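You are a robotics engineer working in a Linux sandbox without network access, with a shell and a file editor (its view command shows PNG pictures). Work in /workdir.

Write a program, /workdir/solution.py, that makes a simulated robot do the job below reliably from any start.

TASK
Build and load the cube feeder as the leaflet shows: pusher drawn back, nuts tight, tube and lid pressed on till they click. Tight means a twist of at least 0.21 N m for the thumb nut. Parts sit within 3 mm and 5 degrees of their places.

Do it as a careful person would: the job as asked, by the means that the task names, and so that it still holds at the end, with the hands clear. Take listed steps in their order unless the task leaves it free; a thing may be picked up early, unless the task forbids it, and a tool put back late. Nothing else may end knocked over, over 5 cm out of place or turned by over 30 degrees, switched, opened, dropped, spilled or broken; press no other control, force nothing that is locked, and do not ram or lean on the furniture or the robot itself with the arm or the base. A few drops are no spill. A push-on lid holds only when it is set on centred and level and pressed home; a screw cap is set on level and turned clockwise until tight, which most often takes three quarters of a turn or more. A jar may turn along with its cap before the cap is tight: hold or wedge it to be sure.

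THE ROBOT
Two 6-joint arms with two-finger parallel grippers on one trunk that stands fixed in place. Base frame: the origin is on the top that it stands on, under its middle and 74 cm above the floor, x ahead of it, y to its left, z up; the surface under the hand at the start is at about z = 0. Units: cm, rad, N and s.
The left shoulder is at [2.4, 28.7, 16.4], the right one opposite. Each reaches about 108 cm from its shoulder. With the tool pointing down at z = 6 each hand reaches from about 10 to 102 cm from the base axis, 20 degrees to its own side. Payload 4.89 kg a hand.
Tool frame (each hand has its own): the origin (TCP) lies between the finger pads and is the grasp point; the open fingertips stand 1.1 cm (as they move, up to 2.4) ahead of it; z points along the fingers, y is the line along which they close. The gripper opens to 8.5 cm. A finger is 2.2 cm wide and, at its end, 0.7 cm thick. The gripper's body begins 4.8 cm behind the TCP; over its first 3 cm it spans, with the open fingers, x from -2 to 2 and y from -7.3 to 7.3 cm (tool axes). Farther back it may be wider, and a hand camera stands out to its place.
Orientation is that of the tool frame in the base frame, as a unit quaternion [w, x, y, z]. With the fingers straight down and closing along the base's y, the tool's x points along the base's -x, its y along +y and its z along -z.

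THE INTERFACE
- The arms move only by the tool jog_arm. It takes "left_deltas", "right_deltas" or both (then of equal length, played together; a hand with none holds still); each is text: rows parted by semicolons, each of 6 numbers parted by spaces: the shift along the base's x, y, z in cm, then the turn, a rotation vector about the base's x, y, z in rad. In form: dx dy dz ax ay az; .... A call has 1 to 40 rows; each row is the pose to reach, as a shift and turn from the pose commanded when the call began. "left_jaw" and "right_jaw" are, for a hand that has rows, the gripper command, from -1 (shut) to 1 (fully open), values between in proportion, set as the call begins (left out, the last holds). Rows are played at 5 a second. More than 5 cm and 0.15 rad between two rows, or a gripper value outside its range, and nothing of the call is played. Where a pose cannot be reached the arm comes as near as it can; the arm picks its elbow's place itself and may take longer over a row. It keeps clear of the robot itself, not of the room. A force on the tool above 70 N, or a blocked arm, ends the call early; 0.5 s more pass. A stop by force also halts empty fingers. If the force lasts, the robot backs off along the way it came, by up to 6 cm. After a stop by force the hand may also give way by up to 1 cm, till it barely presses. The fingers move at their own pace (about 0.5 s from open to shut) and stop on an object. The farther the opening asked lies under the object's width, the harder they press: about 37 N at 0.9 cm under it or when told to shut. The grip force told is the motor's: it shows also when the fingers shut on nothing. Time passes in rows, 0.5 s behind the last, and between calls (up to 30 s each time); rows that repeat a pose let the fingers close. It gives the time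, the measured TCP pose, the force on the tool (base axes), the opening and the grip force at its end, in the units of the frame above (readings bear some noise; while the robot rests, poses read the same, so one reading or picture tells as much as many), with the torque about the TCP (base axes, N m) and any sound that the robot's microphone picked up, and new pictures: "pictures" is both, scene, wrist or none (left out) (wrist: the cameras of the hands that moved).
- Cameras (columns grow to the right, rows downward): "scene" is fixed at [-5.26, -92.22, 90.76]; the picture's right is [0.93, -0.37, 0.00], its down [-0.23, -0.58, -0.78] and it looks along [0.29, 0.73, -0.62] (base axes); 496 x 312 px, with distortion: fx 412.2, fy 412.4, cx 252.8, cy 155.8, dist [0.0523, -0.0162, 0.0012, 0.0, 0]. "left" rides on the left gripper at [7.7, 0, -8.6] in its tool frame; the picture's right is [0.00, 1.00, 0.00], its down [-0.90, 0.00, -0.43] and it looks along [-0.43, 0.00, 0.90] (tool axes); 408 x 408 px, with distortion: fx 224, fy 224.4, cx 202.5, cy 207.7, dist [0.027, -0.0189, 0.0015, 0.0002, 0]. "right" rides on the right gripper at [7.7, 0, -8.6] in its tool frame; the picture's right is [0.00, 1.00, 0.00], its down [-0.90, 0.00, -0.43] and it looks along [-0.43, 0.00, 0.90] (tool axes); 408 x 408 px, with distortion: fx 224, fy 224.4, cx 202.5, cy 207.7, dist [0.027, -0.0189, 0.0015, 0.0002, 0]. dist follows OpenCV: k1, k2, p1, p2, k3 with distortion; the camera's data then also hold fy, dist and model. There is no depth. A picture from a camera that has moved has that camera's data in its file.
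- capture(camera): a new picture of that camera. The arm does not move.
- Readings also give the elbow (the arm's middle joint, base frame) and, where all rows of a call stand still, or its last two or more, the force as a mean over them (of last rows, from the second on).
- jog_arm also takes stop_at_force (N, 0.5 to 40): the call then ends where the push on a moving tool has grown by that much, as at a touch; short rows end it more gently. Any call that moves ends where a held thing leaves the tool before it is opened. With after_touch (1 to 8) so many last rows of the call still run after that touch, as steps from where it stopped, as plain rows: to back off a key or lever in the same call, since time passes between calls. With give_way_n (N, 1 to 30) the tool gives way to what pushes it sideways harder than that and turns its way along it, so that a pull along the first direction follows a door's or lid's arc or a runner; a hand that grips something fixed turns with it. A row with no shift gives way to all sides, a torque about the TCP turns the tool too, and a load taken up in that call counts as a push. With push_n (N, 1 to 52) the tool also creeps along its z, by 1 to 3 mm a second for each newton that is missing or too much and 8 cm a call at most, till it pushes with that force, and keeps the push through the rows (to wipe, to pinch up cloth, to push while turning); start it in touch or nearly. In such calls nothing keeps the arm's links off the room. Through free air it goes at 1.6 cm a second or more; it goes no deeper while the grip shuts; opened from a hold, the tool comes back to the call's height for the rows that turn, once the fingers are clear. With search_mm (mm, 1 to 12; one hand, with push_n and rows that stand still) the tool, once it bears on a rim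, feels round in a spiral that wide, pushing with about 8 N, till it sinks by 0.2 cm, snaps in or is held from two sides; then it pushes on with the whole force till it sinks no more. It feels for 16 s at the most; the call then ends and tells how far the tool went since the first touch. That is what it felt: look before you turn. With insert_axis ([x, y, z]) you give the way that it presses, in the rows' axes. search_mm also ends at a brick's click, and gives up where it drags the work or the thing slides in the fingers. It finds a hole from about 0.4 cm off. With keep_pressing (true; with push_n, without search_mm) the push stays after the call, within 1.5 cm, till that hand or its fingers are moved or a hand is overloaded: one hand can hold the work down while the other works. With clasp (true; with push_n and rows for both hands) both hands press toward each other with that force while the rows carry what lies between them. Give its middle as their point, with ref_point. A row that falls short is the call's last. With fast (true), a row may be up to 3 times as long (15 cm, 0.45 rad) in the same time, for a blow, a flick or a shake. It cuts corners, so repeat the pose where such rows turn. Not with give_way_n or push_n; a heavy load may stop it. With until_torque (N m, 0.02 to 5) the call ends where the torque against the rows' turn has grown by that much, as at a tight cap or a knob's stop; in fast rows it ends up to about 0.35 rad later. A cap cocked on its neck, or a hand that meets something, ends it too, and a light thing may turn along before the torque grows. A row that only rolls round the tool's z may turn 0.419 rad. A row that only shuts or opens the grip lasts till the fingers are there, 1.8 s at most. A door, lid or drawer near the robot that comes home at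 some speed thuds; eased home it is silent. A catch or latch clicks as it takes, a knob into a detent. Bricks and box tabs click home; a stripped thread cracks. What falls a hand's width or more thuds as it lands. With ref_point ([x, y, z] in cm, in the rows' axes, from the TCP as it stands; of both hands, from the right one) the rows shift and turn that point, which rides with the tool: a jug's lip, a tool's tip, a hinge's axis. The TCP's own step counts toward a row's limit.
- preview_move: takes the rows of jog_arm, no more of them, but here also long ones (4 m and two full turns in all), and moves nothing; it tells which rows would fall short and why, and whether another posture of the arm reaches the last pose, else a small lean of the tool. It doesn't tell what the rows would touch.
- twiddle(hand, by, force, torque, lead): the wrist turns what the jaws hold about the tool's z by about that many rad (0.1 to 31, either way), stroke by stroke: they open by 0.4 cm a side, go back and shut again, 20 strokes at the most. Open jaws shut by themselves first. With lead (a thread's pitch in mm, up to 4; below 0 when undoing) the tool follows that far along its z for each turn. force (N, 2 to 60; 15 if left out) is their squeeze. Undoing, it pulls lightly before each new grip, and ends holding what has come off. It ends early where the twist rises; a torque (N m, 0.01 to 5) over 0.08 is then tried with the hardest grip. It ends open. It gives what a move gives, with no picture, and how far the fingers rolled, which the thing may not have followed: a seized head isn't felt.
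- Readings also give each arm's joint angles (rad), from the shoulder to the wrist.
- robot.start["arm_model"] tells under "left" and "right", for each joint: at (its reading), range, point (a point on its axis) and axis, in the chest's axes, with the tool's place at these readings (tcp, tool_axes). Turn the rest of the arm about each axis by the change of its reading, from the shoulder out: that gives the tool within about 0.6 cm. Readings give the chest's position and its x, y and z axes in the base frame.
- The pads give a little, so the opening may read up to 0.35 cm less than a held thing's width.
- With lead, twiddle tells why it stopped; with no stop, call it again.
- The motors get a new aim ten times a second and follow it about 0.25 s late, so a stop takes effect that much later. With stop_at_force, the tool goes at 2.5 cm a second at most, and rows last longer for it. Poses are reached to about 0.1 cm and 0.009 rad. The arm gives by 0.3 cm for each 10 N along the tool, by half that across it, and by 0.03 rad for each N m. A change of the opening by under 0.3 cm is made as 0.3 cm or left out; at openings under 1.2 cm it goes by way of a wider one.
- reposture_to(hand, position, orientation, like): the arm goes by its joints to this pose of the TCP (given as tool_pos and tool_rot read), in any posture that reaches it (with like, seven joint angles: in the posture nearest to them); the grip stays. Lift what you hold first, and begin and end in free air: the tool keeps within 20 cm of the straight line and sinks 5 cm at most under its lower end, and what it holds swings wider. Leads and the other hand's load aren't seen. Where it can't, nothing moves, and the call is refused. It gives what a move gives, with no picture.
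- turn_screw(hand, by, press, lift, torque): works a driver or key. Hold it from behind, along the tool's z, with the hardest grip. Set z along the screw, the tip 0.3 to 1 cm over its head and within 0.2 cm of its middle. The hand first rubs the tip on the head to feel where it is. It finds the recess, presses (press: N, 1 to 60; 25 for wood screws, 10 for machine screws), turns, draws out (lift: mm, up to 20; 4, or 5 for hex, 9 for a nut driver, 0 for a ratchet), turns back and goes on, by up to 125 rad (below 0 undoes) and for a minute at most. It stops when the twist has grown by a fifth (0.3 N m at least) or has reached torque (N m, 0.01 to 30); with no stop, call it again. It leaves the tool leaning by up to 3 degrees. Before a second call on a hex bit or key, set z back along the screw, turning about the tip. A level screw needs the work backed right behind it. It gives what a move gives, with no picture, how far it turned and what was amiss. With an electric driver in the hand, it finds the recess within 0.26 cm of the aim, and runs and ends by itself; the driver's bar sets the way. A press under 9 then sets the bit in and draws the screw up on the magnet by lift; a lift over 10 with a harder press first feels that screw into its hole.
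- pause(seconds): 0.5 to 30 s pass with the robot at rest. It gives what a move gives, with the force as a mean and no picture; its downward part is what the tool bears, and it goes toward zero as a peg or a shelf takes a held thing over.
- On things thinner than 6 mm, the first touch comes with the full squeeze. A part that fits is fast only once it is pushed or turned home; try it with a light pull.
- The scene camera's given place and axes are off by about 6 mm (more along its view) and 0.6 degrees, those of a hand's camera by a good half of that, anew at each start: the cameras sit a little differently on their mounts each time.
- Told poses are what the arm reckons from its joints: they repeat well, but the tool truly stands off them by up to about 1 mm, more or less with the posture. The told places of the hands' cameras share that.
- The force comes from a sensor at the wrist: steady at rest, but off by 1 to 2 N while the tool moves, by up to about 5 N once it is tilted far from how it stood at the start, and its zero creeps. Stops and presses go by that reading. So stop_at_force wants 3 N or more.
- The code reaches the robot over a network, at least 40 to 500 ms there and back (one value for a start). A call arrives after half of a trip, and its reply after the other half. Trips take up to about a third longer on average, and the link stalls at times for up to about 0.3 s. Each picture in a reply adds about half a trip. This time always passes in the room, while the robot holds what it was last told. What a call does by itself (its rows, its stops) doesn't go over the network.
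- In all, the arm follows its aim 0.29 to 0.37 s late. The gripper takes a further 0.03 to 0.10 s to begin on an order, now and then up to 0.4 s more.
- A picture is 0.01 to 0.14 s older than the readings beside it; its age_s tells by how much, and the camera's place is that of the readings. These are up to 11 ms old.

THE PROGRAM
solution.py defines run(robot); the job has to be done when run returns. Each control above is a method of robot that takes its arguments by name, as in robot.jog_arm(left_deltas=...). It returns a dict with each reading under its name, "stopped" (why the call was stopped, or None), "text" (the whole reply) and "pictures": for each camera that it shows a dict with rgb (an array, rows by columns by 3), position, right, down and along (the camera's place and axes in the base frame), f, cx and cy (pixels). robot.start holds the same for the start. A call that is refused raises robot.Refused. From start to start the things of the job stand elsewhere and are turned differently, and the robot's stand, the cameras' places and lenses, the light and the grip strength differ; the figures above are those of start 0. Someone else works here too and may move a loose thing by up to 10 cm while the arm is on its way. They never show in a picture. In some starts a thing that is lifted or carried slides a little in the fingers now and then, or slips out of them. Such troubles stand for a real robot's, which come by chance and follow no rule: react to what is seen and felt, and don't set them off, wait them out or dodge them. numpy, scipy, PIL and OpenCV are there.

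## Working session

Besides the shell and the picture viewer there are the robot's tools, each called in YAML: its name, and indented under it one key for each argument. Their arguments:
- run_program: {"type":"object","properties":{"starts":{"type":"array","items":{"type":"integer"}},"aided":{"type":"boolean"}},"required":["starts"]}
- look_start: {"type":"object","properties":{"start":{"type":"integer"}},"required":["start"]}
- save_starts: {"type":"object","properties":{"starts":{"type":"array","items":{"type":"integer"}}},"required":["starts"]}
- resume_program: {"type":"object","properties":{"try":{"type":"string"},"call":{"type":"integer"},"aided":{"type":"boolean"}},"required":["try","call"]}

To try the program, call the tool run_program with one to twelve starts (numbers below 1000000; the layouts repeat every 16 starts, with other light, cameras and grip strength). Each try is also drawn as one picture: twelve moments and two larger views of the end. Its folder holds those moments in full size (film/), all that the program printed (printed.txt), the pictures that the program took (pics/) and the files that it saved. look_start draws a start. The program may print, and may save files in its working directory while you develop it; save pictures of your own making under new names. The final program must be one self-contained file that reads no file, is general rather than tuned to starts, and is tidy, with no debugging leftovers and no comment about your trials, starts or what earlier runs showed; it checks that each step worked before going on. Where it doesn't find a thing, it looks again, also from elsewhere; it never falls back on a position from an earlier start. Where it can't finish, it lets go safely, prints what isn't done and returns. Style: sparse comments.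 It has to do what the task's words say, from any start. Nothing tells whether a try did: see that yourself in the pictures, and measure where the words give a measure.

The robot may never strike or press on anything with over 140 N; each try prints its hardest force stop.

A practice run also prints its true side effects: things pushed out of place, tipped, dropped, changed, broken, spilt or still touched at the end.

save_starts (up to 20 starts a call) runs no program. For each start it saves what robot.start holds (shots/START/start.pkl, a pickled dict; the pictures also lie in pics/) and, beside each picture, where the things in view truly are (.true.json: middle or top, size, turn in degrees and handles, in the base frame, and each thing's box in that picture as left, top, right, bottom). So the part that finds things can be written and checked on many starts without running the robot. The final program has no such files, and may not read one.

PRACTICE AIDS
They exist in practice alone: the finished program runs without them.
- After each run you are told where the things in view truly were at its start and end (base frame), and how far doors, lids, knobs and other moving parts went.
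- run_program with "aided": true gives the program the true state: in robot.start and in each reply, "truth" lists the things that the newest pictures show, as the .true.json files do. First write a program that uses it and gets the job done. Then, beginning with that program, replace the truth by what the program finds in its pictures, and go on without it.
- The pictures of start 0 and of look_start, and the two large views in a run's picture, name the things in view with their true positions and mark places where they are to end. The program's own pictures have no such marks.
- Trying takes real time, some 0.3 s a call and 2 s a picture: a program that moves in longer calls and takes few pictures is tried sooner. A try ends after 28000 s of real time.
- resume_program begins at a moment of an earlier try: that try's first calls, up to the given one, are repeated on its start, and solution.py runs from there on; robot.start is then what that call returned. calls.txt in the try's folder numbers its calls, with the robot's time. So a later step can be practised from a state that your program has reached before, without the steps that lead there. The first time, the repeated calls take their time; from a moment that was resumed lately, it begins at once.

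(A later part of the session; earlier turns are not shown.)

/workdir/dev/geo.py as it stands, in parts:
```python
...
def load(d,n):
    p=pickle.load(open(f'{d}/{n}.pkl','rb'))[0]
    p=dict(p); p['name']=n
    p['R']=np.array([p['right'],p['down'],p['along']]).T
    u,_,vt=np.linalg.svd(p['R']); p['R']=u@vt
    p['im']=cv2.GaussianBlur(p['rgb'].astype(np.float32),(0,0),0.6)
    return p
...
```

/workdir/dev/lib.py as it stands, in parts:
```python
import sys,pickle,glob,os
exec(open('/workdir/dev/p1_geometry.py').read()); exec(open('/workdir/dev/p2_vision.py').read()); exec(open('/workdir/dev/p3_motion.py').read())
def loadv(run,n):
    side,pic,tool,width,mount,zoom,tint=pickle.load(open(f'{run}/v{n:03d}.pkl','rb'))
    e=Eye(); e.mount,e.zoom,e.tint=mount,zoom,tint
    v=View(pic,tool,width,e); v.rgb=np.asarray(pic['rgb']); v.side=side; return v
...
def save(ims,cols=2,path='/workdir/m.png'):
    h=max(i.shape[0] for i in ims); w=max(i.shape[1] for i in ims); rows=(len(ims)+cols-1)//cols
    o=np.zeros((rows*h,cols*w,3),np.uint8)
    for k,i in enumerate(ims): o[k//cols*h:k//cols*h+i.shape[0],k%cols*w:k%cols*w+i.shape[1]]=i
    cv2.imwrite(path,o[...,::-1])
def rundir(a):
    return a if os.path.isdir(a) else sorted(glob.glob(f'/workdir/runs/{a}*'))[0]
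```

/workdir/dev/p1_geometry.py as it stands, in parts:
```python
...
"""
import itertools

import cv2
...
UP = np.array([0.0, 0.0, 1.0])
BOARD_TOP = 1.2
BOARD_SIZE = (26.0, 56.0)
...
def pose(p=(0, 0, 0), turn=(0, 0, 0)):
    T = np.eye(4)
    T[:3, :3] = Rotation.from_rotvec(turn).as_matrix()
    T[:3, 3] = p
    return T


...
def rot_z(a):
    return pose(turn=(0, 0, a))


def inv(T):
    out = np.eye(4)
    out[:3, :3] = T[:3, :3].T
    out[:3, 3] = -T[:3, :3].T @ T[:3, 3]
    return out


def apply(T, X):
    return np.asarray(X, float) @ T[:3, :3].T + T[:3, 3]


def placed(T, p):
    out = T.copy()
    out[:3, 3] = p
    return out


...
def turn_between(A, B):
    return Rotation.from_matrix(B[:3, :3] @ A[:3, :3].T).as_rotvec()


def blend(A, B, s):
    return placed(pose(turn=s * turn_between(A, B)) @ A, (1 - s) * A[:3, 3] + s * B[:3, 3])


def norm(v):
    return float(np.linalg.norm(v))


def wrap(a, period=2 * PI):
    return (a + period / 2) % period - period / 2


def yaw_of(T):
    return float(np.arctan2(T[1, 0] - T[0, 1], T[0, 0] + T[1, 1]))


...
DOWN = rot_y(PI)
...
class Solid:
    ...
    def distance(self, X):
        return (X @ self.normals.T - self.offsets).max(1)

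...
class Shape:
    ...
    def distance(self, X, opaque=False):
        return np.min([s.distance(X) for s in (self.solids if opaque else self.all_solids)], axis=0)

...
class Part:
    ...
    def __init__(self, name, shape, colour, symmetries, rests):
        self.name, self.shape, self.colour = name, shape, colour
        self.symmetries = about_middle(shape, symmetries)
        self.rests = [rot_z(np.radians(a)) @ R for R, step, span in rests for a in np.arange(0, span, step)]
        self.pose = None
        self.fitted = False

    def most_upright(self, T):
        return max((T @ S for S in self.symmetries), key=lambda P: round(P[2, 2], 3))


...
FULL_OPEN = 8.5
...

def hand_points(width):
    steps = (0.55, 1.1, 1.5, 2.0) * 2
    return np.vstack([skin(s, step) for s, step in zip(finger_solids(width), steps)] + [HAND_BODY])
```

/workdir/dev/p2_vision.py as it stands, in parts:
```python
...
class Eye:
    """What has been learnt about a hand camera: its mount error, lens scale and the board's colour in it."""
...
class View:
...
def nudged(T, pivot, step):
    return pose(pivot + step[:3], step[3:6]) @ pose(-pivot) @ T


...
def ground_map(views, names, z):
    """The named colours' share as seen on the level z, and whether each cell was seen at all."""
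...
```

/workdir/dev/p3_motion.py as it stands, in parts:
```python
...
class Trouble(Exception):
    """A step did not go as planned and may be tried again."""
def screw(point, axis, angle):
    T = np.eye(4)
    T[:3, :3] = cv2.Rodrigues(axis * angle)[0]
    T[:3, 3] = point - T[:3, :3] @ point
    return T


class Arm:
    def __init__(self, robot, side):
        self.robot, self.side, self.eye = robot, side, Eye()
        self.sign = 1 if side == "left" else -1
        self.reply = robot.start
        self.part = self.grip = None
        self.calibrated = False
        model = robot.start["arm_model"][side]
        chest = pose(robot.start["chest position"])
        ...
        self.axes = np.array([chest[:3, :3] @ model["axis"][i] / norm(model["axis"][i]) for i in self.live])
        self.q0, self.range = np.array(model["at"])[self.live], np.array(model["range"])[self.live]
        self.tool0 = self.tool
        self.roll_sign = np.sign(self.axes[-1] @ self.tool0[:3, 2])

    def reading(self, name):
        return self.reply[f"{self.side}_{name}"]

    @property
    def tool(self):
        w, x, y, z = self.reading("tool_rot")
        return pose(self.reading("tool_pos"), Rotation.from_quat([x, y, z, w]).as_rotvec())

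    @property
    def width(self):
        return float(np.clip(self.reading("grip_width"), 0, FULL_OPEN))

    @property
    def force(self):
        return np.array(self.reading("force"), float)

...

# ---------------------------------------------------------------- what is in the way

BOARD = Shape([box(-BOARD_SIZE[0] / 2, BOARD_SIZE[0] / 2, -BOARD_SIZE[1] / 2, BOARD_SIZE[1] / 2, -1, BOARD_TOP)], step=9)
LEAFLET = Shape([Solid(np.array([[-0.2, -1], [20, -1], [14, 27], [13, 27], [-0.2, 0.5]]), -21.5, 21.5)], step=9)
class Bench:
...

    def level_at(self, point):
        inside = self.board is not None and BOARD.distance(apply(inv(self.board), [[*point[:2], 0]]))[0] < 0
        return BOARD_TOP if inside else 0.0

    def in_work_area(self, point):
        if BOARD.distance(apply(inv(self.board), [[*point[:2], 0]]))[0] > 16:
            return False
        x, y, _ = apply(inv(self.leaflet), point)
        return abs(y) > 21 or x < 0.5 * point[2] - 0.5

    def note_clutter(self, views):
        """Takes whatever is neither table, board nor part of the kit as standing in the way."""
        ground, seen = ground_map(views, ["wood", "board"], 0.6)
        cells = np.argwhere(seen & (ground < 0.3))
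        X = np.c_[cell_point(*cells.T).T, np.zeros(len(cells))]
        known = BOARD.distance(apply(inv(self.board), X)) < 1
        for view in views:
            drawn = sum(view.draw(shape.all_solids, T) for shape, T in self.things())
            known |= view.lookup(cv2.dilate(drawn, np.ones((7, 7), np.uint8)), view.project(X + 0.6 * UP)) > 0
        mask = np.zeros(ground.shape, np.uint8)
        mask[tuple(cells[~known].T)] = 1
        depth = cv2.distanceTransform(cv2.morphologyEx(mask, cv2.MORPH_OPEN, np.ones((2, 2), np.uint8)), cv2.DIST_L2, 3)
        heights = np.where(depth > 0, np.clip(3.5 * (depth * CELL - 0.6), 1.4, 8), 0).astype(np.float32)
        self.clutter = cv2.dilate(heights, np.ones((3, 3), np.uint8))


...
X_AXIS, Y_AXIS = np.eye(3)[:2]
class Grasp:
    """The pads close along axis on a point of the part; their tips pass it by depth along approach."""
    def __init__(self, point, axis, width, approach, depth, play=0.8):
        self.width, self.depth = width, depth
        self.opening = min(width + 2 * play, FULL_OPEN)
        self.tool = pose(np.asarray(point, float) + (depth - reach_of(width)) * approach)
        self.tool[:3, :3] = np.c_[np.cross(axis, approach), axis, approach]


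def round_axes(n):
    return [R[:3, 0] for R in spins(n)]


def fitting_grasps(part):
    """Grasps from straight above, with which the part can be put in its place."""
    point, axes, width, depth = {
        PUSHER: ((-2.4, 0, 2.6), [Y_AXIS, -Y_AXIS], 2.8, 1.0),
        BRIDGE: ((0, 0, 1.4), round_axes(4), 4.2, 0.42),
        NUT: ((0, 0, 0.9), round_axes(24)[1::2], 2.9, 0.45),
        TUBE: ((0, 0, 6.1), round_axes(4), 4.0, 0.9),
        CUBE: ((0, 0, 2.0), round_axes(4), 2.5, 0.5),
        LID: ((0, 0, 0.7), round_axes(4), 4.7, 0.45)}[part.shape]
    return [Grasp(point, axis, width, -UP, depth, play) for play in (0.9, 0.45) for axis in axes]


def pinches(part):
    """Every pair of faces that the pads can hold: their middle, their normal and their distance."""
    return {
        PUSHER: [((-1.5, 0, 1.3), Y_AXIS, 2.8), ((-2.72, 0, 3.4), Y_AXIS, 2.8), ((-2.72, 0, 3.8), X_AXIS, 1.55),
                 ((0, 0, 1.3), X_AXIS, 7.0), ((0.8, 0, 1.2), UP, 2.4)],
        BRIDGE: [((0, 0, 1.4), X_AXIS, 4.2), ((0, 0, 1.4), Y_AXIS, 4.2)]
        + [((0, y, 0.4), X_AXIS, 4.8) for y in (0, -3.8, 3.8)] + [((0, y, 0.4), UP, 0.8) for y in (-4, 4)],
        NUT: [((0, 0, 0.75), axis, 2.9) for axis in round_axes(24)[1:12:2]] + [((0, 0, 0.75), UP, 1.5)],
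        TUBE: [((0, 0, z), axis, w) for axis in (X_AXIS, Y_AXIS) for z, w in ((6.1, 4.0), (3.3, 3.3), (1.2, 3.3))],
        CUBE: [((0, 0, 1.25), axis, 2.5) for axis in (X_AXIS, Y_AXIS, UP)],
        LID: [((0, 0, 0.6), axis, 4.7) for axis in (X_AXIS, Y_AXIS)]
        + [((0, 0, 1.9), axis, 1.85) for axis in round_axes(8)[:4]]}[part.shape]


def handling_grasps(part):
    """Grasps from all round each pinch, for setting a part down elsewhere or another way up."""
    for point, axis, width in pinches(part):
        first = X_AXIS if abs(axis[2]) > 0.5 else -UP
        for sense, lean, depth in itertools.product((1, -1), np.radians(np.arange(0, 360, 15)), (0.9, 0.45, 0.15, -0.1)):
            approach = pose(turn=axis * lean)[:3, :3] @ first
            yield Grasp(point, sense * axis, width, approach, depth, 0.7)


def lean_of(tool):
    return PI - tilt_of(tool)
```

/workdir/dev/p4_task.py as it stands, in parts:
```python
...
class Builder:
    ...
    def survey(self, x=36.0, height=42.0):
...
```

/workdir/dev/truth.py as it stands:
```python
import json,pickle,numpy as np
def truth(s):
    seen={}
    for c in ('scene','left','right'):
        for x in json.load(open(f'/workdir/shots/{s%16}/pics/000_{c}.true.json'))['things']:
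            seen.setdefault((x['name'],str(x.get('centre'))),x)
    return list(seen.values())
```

```bash
cd /workdir/dev && python3 - <<'E'
s=open('p3_motion.py').read()
a=s.index('class Arm:'); b=s.index('# ---------------------------------------------------------------- what is in the way')
new='''def least_distance(A, B):
    return np.linalg.norm(A[:, None] - B[None], axis=2).min()


def rods(*points):
    return np.vstack([np.linspace(a, b, 12) for a, b in zip(points, points[1:])])


def upper_links(joints):
    return rods(joints[0] * (1, 1, 0), joints[0], joints[1], joints[2] + joints[1] - joints[0])


MAST = rods(np.zeros(3), 30 * UP, 60 * UP)
HAND_TIPS = [(8, 0, -10), (0, 6, -5), (0, -6, -5), (0, 4, 0), (0, -4, 0), (0, 0, -14)]


class Arm:
    def __init__(self, robot, side, readings):
        self.robot, self.side, self.readings, self.eye = robot, side, readings, Eye()
        self.sign = 1 if side == "left" else -1
        self.part = self.grasp = self.grip = None
        self.calibrated = False
        self.missed = []
        model = robot.start["arm_model"][side]
        chest = pose(robot.start["chest position"])
        chest[:3, :3] = np.array(robot.start["chest axes"], float).T
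        self.live = [i for i, axis in enumerate(model["axis"]) if norm(axis) > 0.5]
        self.points = apply(chest, np.array(model["point"])[self.live])
        self.axes = np.array([chest[:3, :3] @ model["axis"][i] / norm(model["axis"][i]) for i in self.live])
        self.q0, self.range = np.array(model["at"])[self.live], np.array(model["range"])[self.live]
        self.tool0 = self.tool
        self.roll_sign = np.sign(self.axes[-1] @ self.tool0[:3, 2])
        self.rest = placed(DOWN, (40, self.sign * 44, 30))
        self.neighbour = upper_links(self.forward(self.inverse(self.rest))[2]) * (1, -1, 1)

    def reading(self, name):
        return self.readings[f"{self.side}_{name}"]

    @property
    def tool(self):
        w, x, y, z = self.reading("tool_rot")
        return pose(self.reading("tool_pos"), Rotation.from_quat([x, y, z, w]).as_rotvec())

    @property
    def width(self):
        return float(np.clip(self.reading("grip_width"), 0, FULL_OPEN))

    @property
    def force(self):
        return np.array(self.reading("force"), float)

    @property
    def joints(self):
        return np.array(self.reading("joint angles"), float)[self.live]

    @property
    def holding(self):
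        return self.part is not None and self.width > self.grasp.width - 0.6 and self.reading("finger_force") > 5

    def forward(self, q):
        T, columns = np.eye(4), []
        for point, axis, angle in zip(self.points, self.axes, q - self.q0):
            columns.append((apply(T, point), T[:3, :3] @ axis))
            T = T @ screw(point, axis, angle)
        T = T @ self.tool0
        points, axes = map(np.array, zip(*columns))
        return T, np.c_[np.cross(axes, T[:3, 3] - points) / 30, axes].T, points

    def inverse(self, goal):
        q = self.q0.copy()
        q[-1] += self.roll_sign * yaw_of(inv(self.tool0) @ goal)
        for _ in range(30):
            T, J, _ = self.forward(q)
            error = np.r_[(goal[:3, 3] - T[:3, 3]) / 30, turn_between(T, goal)]
            if norm(error) < 2e-3:
                q[-1] = wrap(q[-1])
                return q
            step = np.linalg.solve(J.T @ J + 1e-3 * np.eye(6), J.T @ error)
            q += step / max(1, np.abs(step).max() / 0.4)
        return None

    def clear_of_robot(self, q, spare):
        tool, _, joints = self.forward(q)
        own, wrist, hand = upper_links(joints), rods(*joints[3:]), apply(tool, HAND_TIPS)
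        return all(least_distance(A, B) > least + spare for A, B, least in (
            (wrist[12:], own[:12], 19.6), (wrist[:12], own[:12], 15.5), (hand, own, 11.5), (wrist, MAST, 10),
            (hand, MAST, 9), (wrist, self.neighbour, 18), (hand, self.neighbour, 12.5)))

    def solve(self, goal, spare=0.6, roll_margin=0.25):
        """Joint angles for this tool pose in the arm's own posture, or None where it cannot be taken."""
        if any(norm(goal[:3, 3] - T[:3, 3]) < 3 and norm(turn_between(goal, T)) < 0.25 for T in self.missed):
            return None
        q = self.inverse(goal)
        if q is None or abs(np.sin(q[4])) < 0.35 or q[3] > 3.0:
            return None
        margin = np.r_[np.full(5, 0.02 + 0.04 * spare), roll_margin]
        within = (q > self.range[:, 0] + margin) & (q < self.range[:, 1] - margin)
        return q if within.all() and self.clear_of_robot(q, spare) else None

    def call(self, control, **arguments):
        try:
            reply = getattr(self.robot, control)(**arguments)
        except self.robot.Refused as refusal:
            raise Trouble(f"{control} was refused: {refusal}")
        self.readings.update(reply)
        return reply

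    def play(self, deltas, width=None, **options):
        if width is not None:
            options[f"{self.side}_jaw"] = float(np.clip(2 * width / FULL_OPEN - 1, -1, 1))
        rows = ";".join(" ".join(f"{v:.4f}" for v in row) for row in deltas)
        return self.call("jog_arm", **{f"{self.side}_deltas": rows}, **options)

    def jog(self, goals, width=None, **options):
        start = self.tool
        return self.play([np.r_[T[:3, 3] - start[:3, 3], turn_between(start, T)] for T in goals], width, **options)

    def line(self, A, B, roll=0.0, stride=4.0):
        """Poses from A to B, on which the wrist's last joint takes the given roll."""
        unrolled = B @ rot_z(-roll)
        turn = norm(turn_between(A, unrolled)) + abs(roll)
        n = int(np.ceil(max(norm(B[:3, 3] - A[:3, 3]) / stride, turn / 0.135, 1)))
        return [blend(A, unrolled, s) @ rot_z(s * roll) for s in np.arange(1, n + 1) / n]

    def follow(self, goals, width=None):
        goals = list(goals)
        while goals:
            start, n = self.tool, min(len(goals), 40)
            if norm(goals[0][:3, 3] - start[:3, 3]) > 4.9 or norm(turn_between(start, goals[0])) > 0.148:
                goals = self.line(start, goals[0]) + goals[1:]
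                continue
            stopped = self.jog(goals[:n], width)["stopped"]
            if stopped:
                raise Trouble(f"the {self.side} arm was stopped: {stopped}")
            goals = goals[n:]

    def move(self, goal, width=None, stride=4.0):
        self.follow(self.line(self.tool, goal, stride=stride), width)

    def back_off(self, distance):
        self.move(self.tool @ pose((0, 0, -distance)), stride=1.5)

    def set_width(self, width):
        self.follow([self.tool] * 2, width)

    def feel(self, goal, force, stride=0.3):
        """Goes toward goal till the tool meets that force; tells whether it did."""
        stride = max(stride, norm(goal[:3, 3] - self.tool[:3, 3]) / 38)
        stopped = self.jog(self.line(self.tool, goal, stride=stride), stop_at_force=force)["stopped"]
        if stopped and "force" not in stopped:
            raise Trouble(f"the {self.side} arm was stopped: {stopped}")
        return bool(stopped)

    def press(self, force, seconds=1.0, **options):
        return self.play(np.zeros((int(5 * seconds), 6)), push_n=force, **options)

    def roll(self, angle, shift=np.zeros(3), sink=0.0, width=None, **options):
        """Shifts while the fingers move, then rolls about the tool's own axis."""
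        axis, n = self.tool[:3, 2], int(np.ceil(abs(angle) / 0.4))
        shares = np.r_[np.zeros(0 if width is None else 3), np.arange(1, n + 1) / n]
        return self.play([np.r_[shift + s * sink * axis, s * angle * axis] for s in shares], width, **options)

    def roll_left(self):
        """How far the wrist can still roll clockwise."""
        return self.range[-1, 1] - 0.12 - self.roll_sign * self.joints[-1]

    def settle(self, goal, point=(0, 0, 0), tolerance=0.035):
        """Trims the pose till this point of the tool stands over its goal."""
        for trial in range(6):
            error = apply(goal, point) - apply(self.tool, point)
            turn = turn_between(self.tool, goal)
            if norm(error[:2]) < tolerance + 0.006 * trial and abs(error[2]) < 0.12 and norm(turn) < 0.008:
                return
            gain = 1.0 if norm(error) > 0.15 else 0.7
            step = np.r_[gain * error, turn * (norm(turn) > 0.005)]
            self.move(nudged(self.tool, apply(self.tool, point), step), stride=1.0)

    def look(self):
        picture = self.call("capture", camera=self.side)["pictures"][self.side]
        return View(picture, self.tool, self.width, self.eye)


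'''
s=s[:a]+new+s[b:]
s=s.replace("BOARD_SIZE[1] / 2, -1, BOARD_TOP)], step=9)","BOARD_SIZE[1] / 2, 0, BOARD_TOP)], step=0.6)")
s=s.replace("BOARD.distance(apply(inv(self.board), [[*point[:2], 0]]))[0] < 0","self.off_board(point) < 0")
s=s.replace("BOARD.distance(apply(inv(self.board), [[*point[:2], 0]]))[0] > 16","self.off_board(point) > 16")
s=s.replace('''    def level_at(self, point):
        inside = self.board is not None and self.off_board(point) < 0
        return BOARD_TOP if inside else 0.0
''','''    def off_board(self, point):
        return (np.abs(apply(inv(self.board), (*point[:2], 0))[:2]) - np.array(BOARD_SIZE) / 2).max()

    def level_at(self, point):
        return BOARD_TOP if self.off_board(point) < 0 else 0.0
''')
s=s.replace("known = BOARD.distance(apply(inv(self.board), X)) < 1","known = BOARD.distance(apply(inv(self.board), X + 0.6 * UP)) < 1")
s=s.replace("NUT: ((0, 0, 0.9), round_axes(24)[1::2], 2.9, 0.45)","NUT: ((0, 0, 1.1), round_axes(24)[1::2], 2.9, 0.4)")
s=s.replace("NUT: [((0, 0, 0.75), axis, 2.9)","NUT: [((0, 0, 1.0), axis, 2.9)")
s=s.replace('''def handling_grasps(part):
    """Grasps from all round each pinch, for setting a part down elsewhere or another way up."""
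    for point, axis, width in pinches(part):
        first = X_AXIS if abs(axis[2]) > 0.5 else -UP
        for sense, lean, depth in itertools.product((1, -1), np.radians(np.arange(0, 360, 15)), (0.9, 0.45, 0.15, -0.1)):
            approach = pose(turn=axis * lean)[:3, :3] @ first
            yield Grasp(point, sense * axis, width, approach, depth, 0.7)
''','''def handling_grasps(part, most_lean):
    """Grasps from all round each pinch, for setting a part down elsewhere or another way up."""
    for point, axis, width in pinches(part):
        first = X_AXIS if abs(axis[2]) > 0.5 else -UP
        shut = hand_points(width + 0.25)
        for lean, depth in itertools.product(np.radians(np.arange(0, 360, 15)), (1.0, 0.6, 0.3, 0.05)):
            approach = pose(turn=axis * lean)[:3, :3] @ first
            grasp = Grasp(point, axis, width, approach, depth)
            if lean_of(part.pose @ grasp.tool) < most_lean and part.shape.distance(apply(grasp.tool, shut)).min() > 0.02:
                for sense, play in itertools.product((1, -1), (0.8, 0.4)):
                    yield Grasp(point, sense * axis, width, approach, depth, play)
''')
s=s.replace("self.opening = min(width + 2 * play, FULL_OPEN)","self.opening = min(width + 2 * play, FULL_OPEN)\n        self.play = play")
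s=s.replace('''def hand_points(width):''','''def hand_points(width):''')
open('p3_motion.py','w').write(s)
s=open('p1_geometry.py').read()
s=s.replace("import itertools\n","import functools\nimport itertools\n").replace("def hand_points(width):","@functools.lru_cache(64)\ndef hand_points(width):")
s=s.replace('''        self.pose = None
        self.fitted = False
''','''        self.pose = self.last_seen = None
        self.fitted = False
''')
s=s.replace('''    def most_upright(self, T):''','''    @property
    def middle(self):
        return apply(self.pose, self.shape.middle)

    def most_upright(self, T):''')
open('p1_geometry.py','w').write(s)
E
python3 - <<'E'
import pickle,sys
sys.path.insert(0,'/workdir/dev')
st=pickle.load(open('/workdir/runs/010_start10/stock.state','rb')); print(st['bench']['board'].round(3),st['bench']['leaflet'].round(3))
E
```

```text
[[ 1.  0.  0. 37.]
 [ 0.  1.  0. -5.]
 [ 0.  0.  1.  0.]
 [ 0.  0.  0.  1.]] [[ 1.0000e+00 -2.4000e-02  0.0000e+00  5.3748e+01]
 [ 2.4000e-02  1.0000e+00  0.0000e+00  3.4000e+00]
 [ 0.0000e+00  0.0000e+00  1.0000e+00  0.0000e+00]
 [ 0.0000e+00  0.0000e+00  0.0000e+00  1.0000e+00]]
```

```bash
cd /workdir/dev && cat > t8.py <<'E'
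from lib import *
from truth import truth
def survey_views(s):
    if s==10: return [loadv(rundir('010'),n) for n in range(4)]
    E={}; out=[]
    for x in pickle.load(open(f'/workdir/runs/007_start{s}/survey.pkl','rb')):
        out.append(x)
    return out
print(open('tsurvey.py').read()[:900])
V=survey_views(10)
m,_=ground_map(V,['white'],0.0)
save([cv2.resize(np.repeat((m*255).astype(np.uint8)[...,None],3,2),None,fx=2.5,fy=2.5)]+[v.rgb for v in V[1:3]],3)
E
python3 t8.py
```

```text
import time,sys,pickle
exec(open('p1_geometry.py').read()); exec(open('p2_vision.py').read())
from truth import truth
def mk(o,eyes):
    h,p,(t,R)=o; T=pose(t); T[:3,:3]=R; return View(p,T,8.5,eyes[h])
for s in map(int,sys.argv[1:]):
    t0=time.time(); eyes={'left':Eye(),'right':Eye()}
    O=pickle.load(open(f'../runs/007_start{s}/survey.pkl','rb')); V=[mk(O[i],eyes) for i in (2,1,0,3)]
    tr=truth(s)
    B=find_board(V); L=find_leaflet(V)
    print('==',s,'board',B[:2,3].round(1),np.degrees(yaw_of(B)).round(1),'leaflet',L[:2,3].round(1),np.degrees(yaw_of(L)).round(1))
    G=[align(BASE,T,V[:2],(5,4,3,2,1.5),(3,3,.3,.01,.01,1)) for T in base_guesses(V)]
    sc=[support(BASE,T,V[:2]) for T in G]; base=G[int(np.argmax(sc))]
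    print('base',np.round(sc,2),base[:3,3].round(1),np.degrees(yaw_of(base)).round(1),tr[0]['centre'],tr[0]['yaw'],round(time.time()-t0,1))
    blk=[(BASE,base)]
   
```

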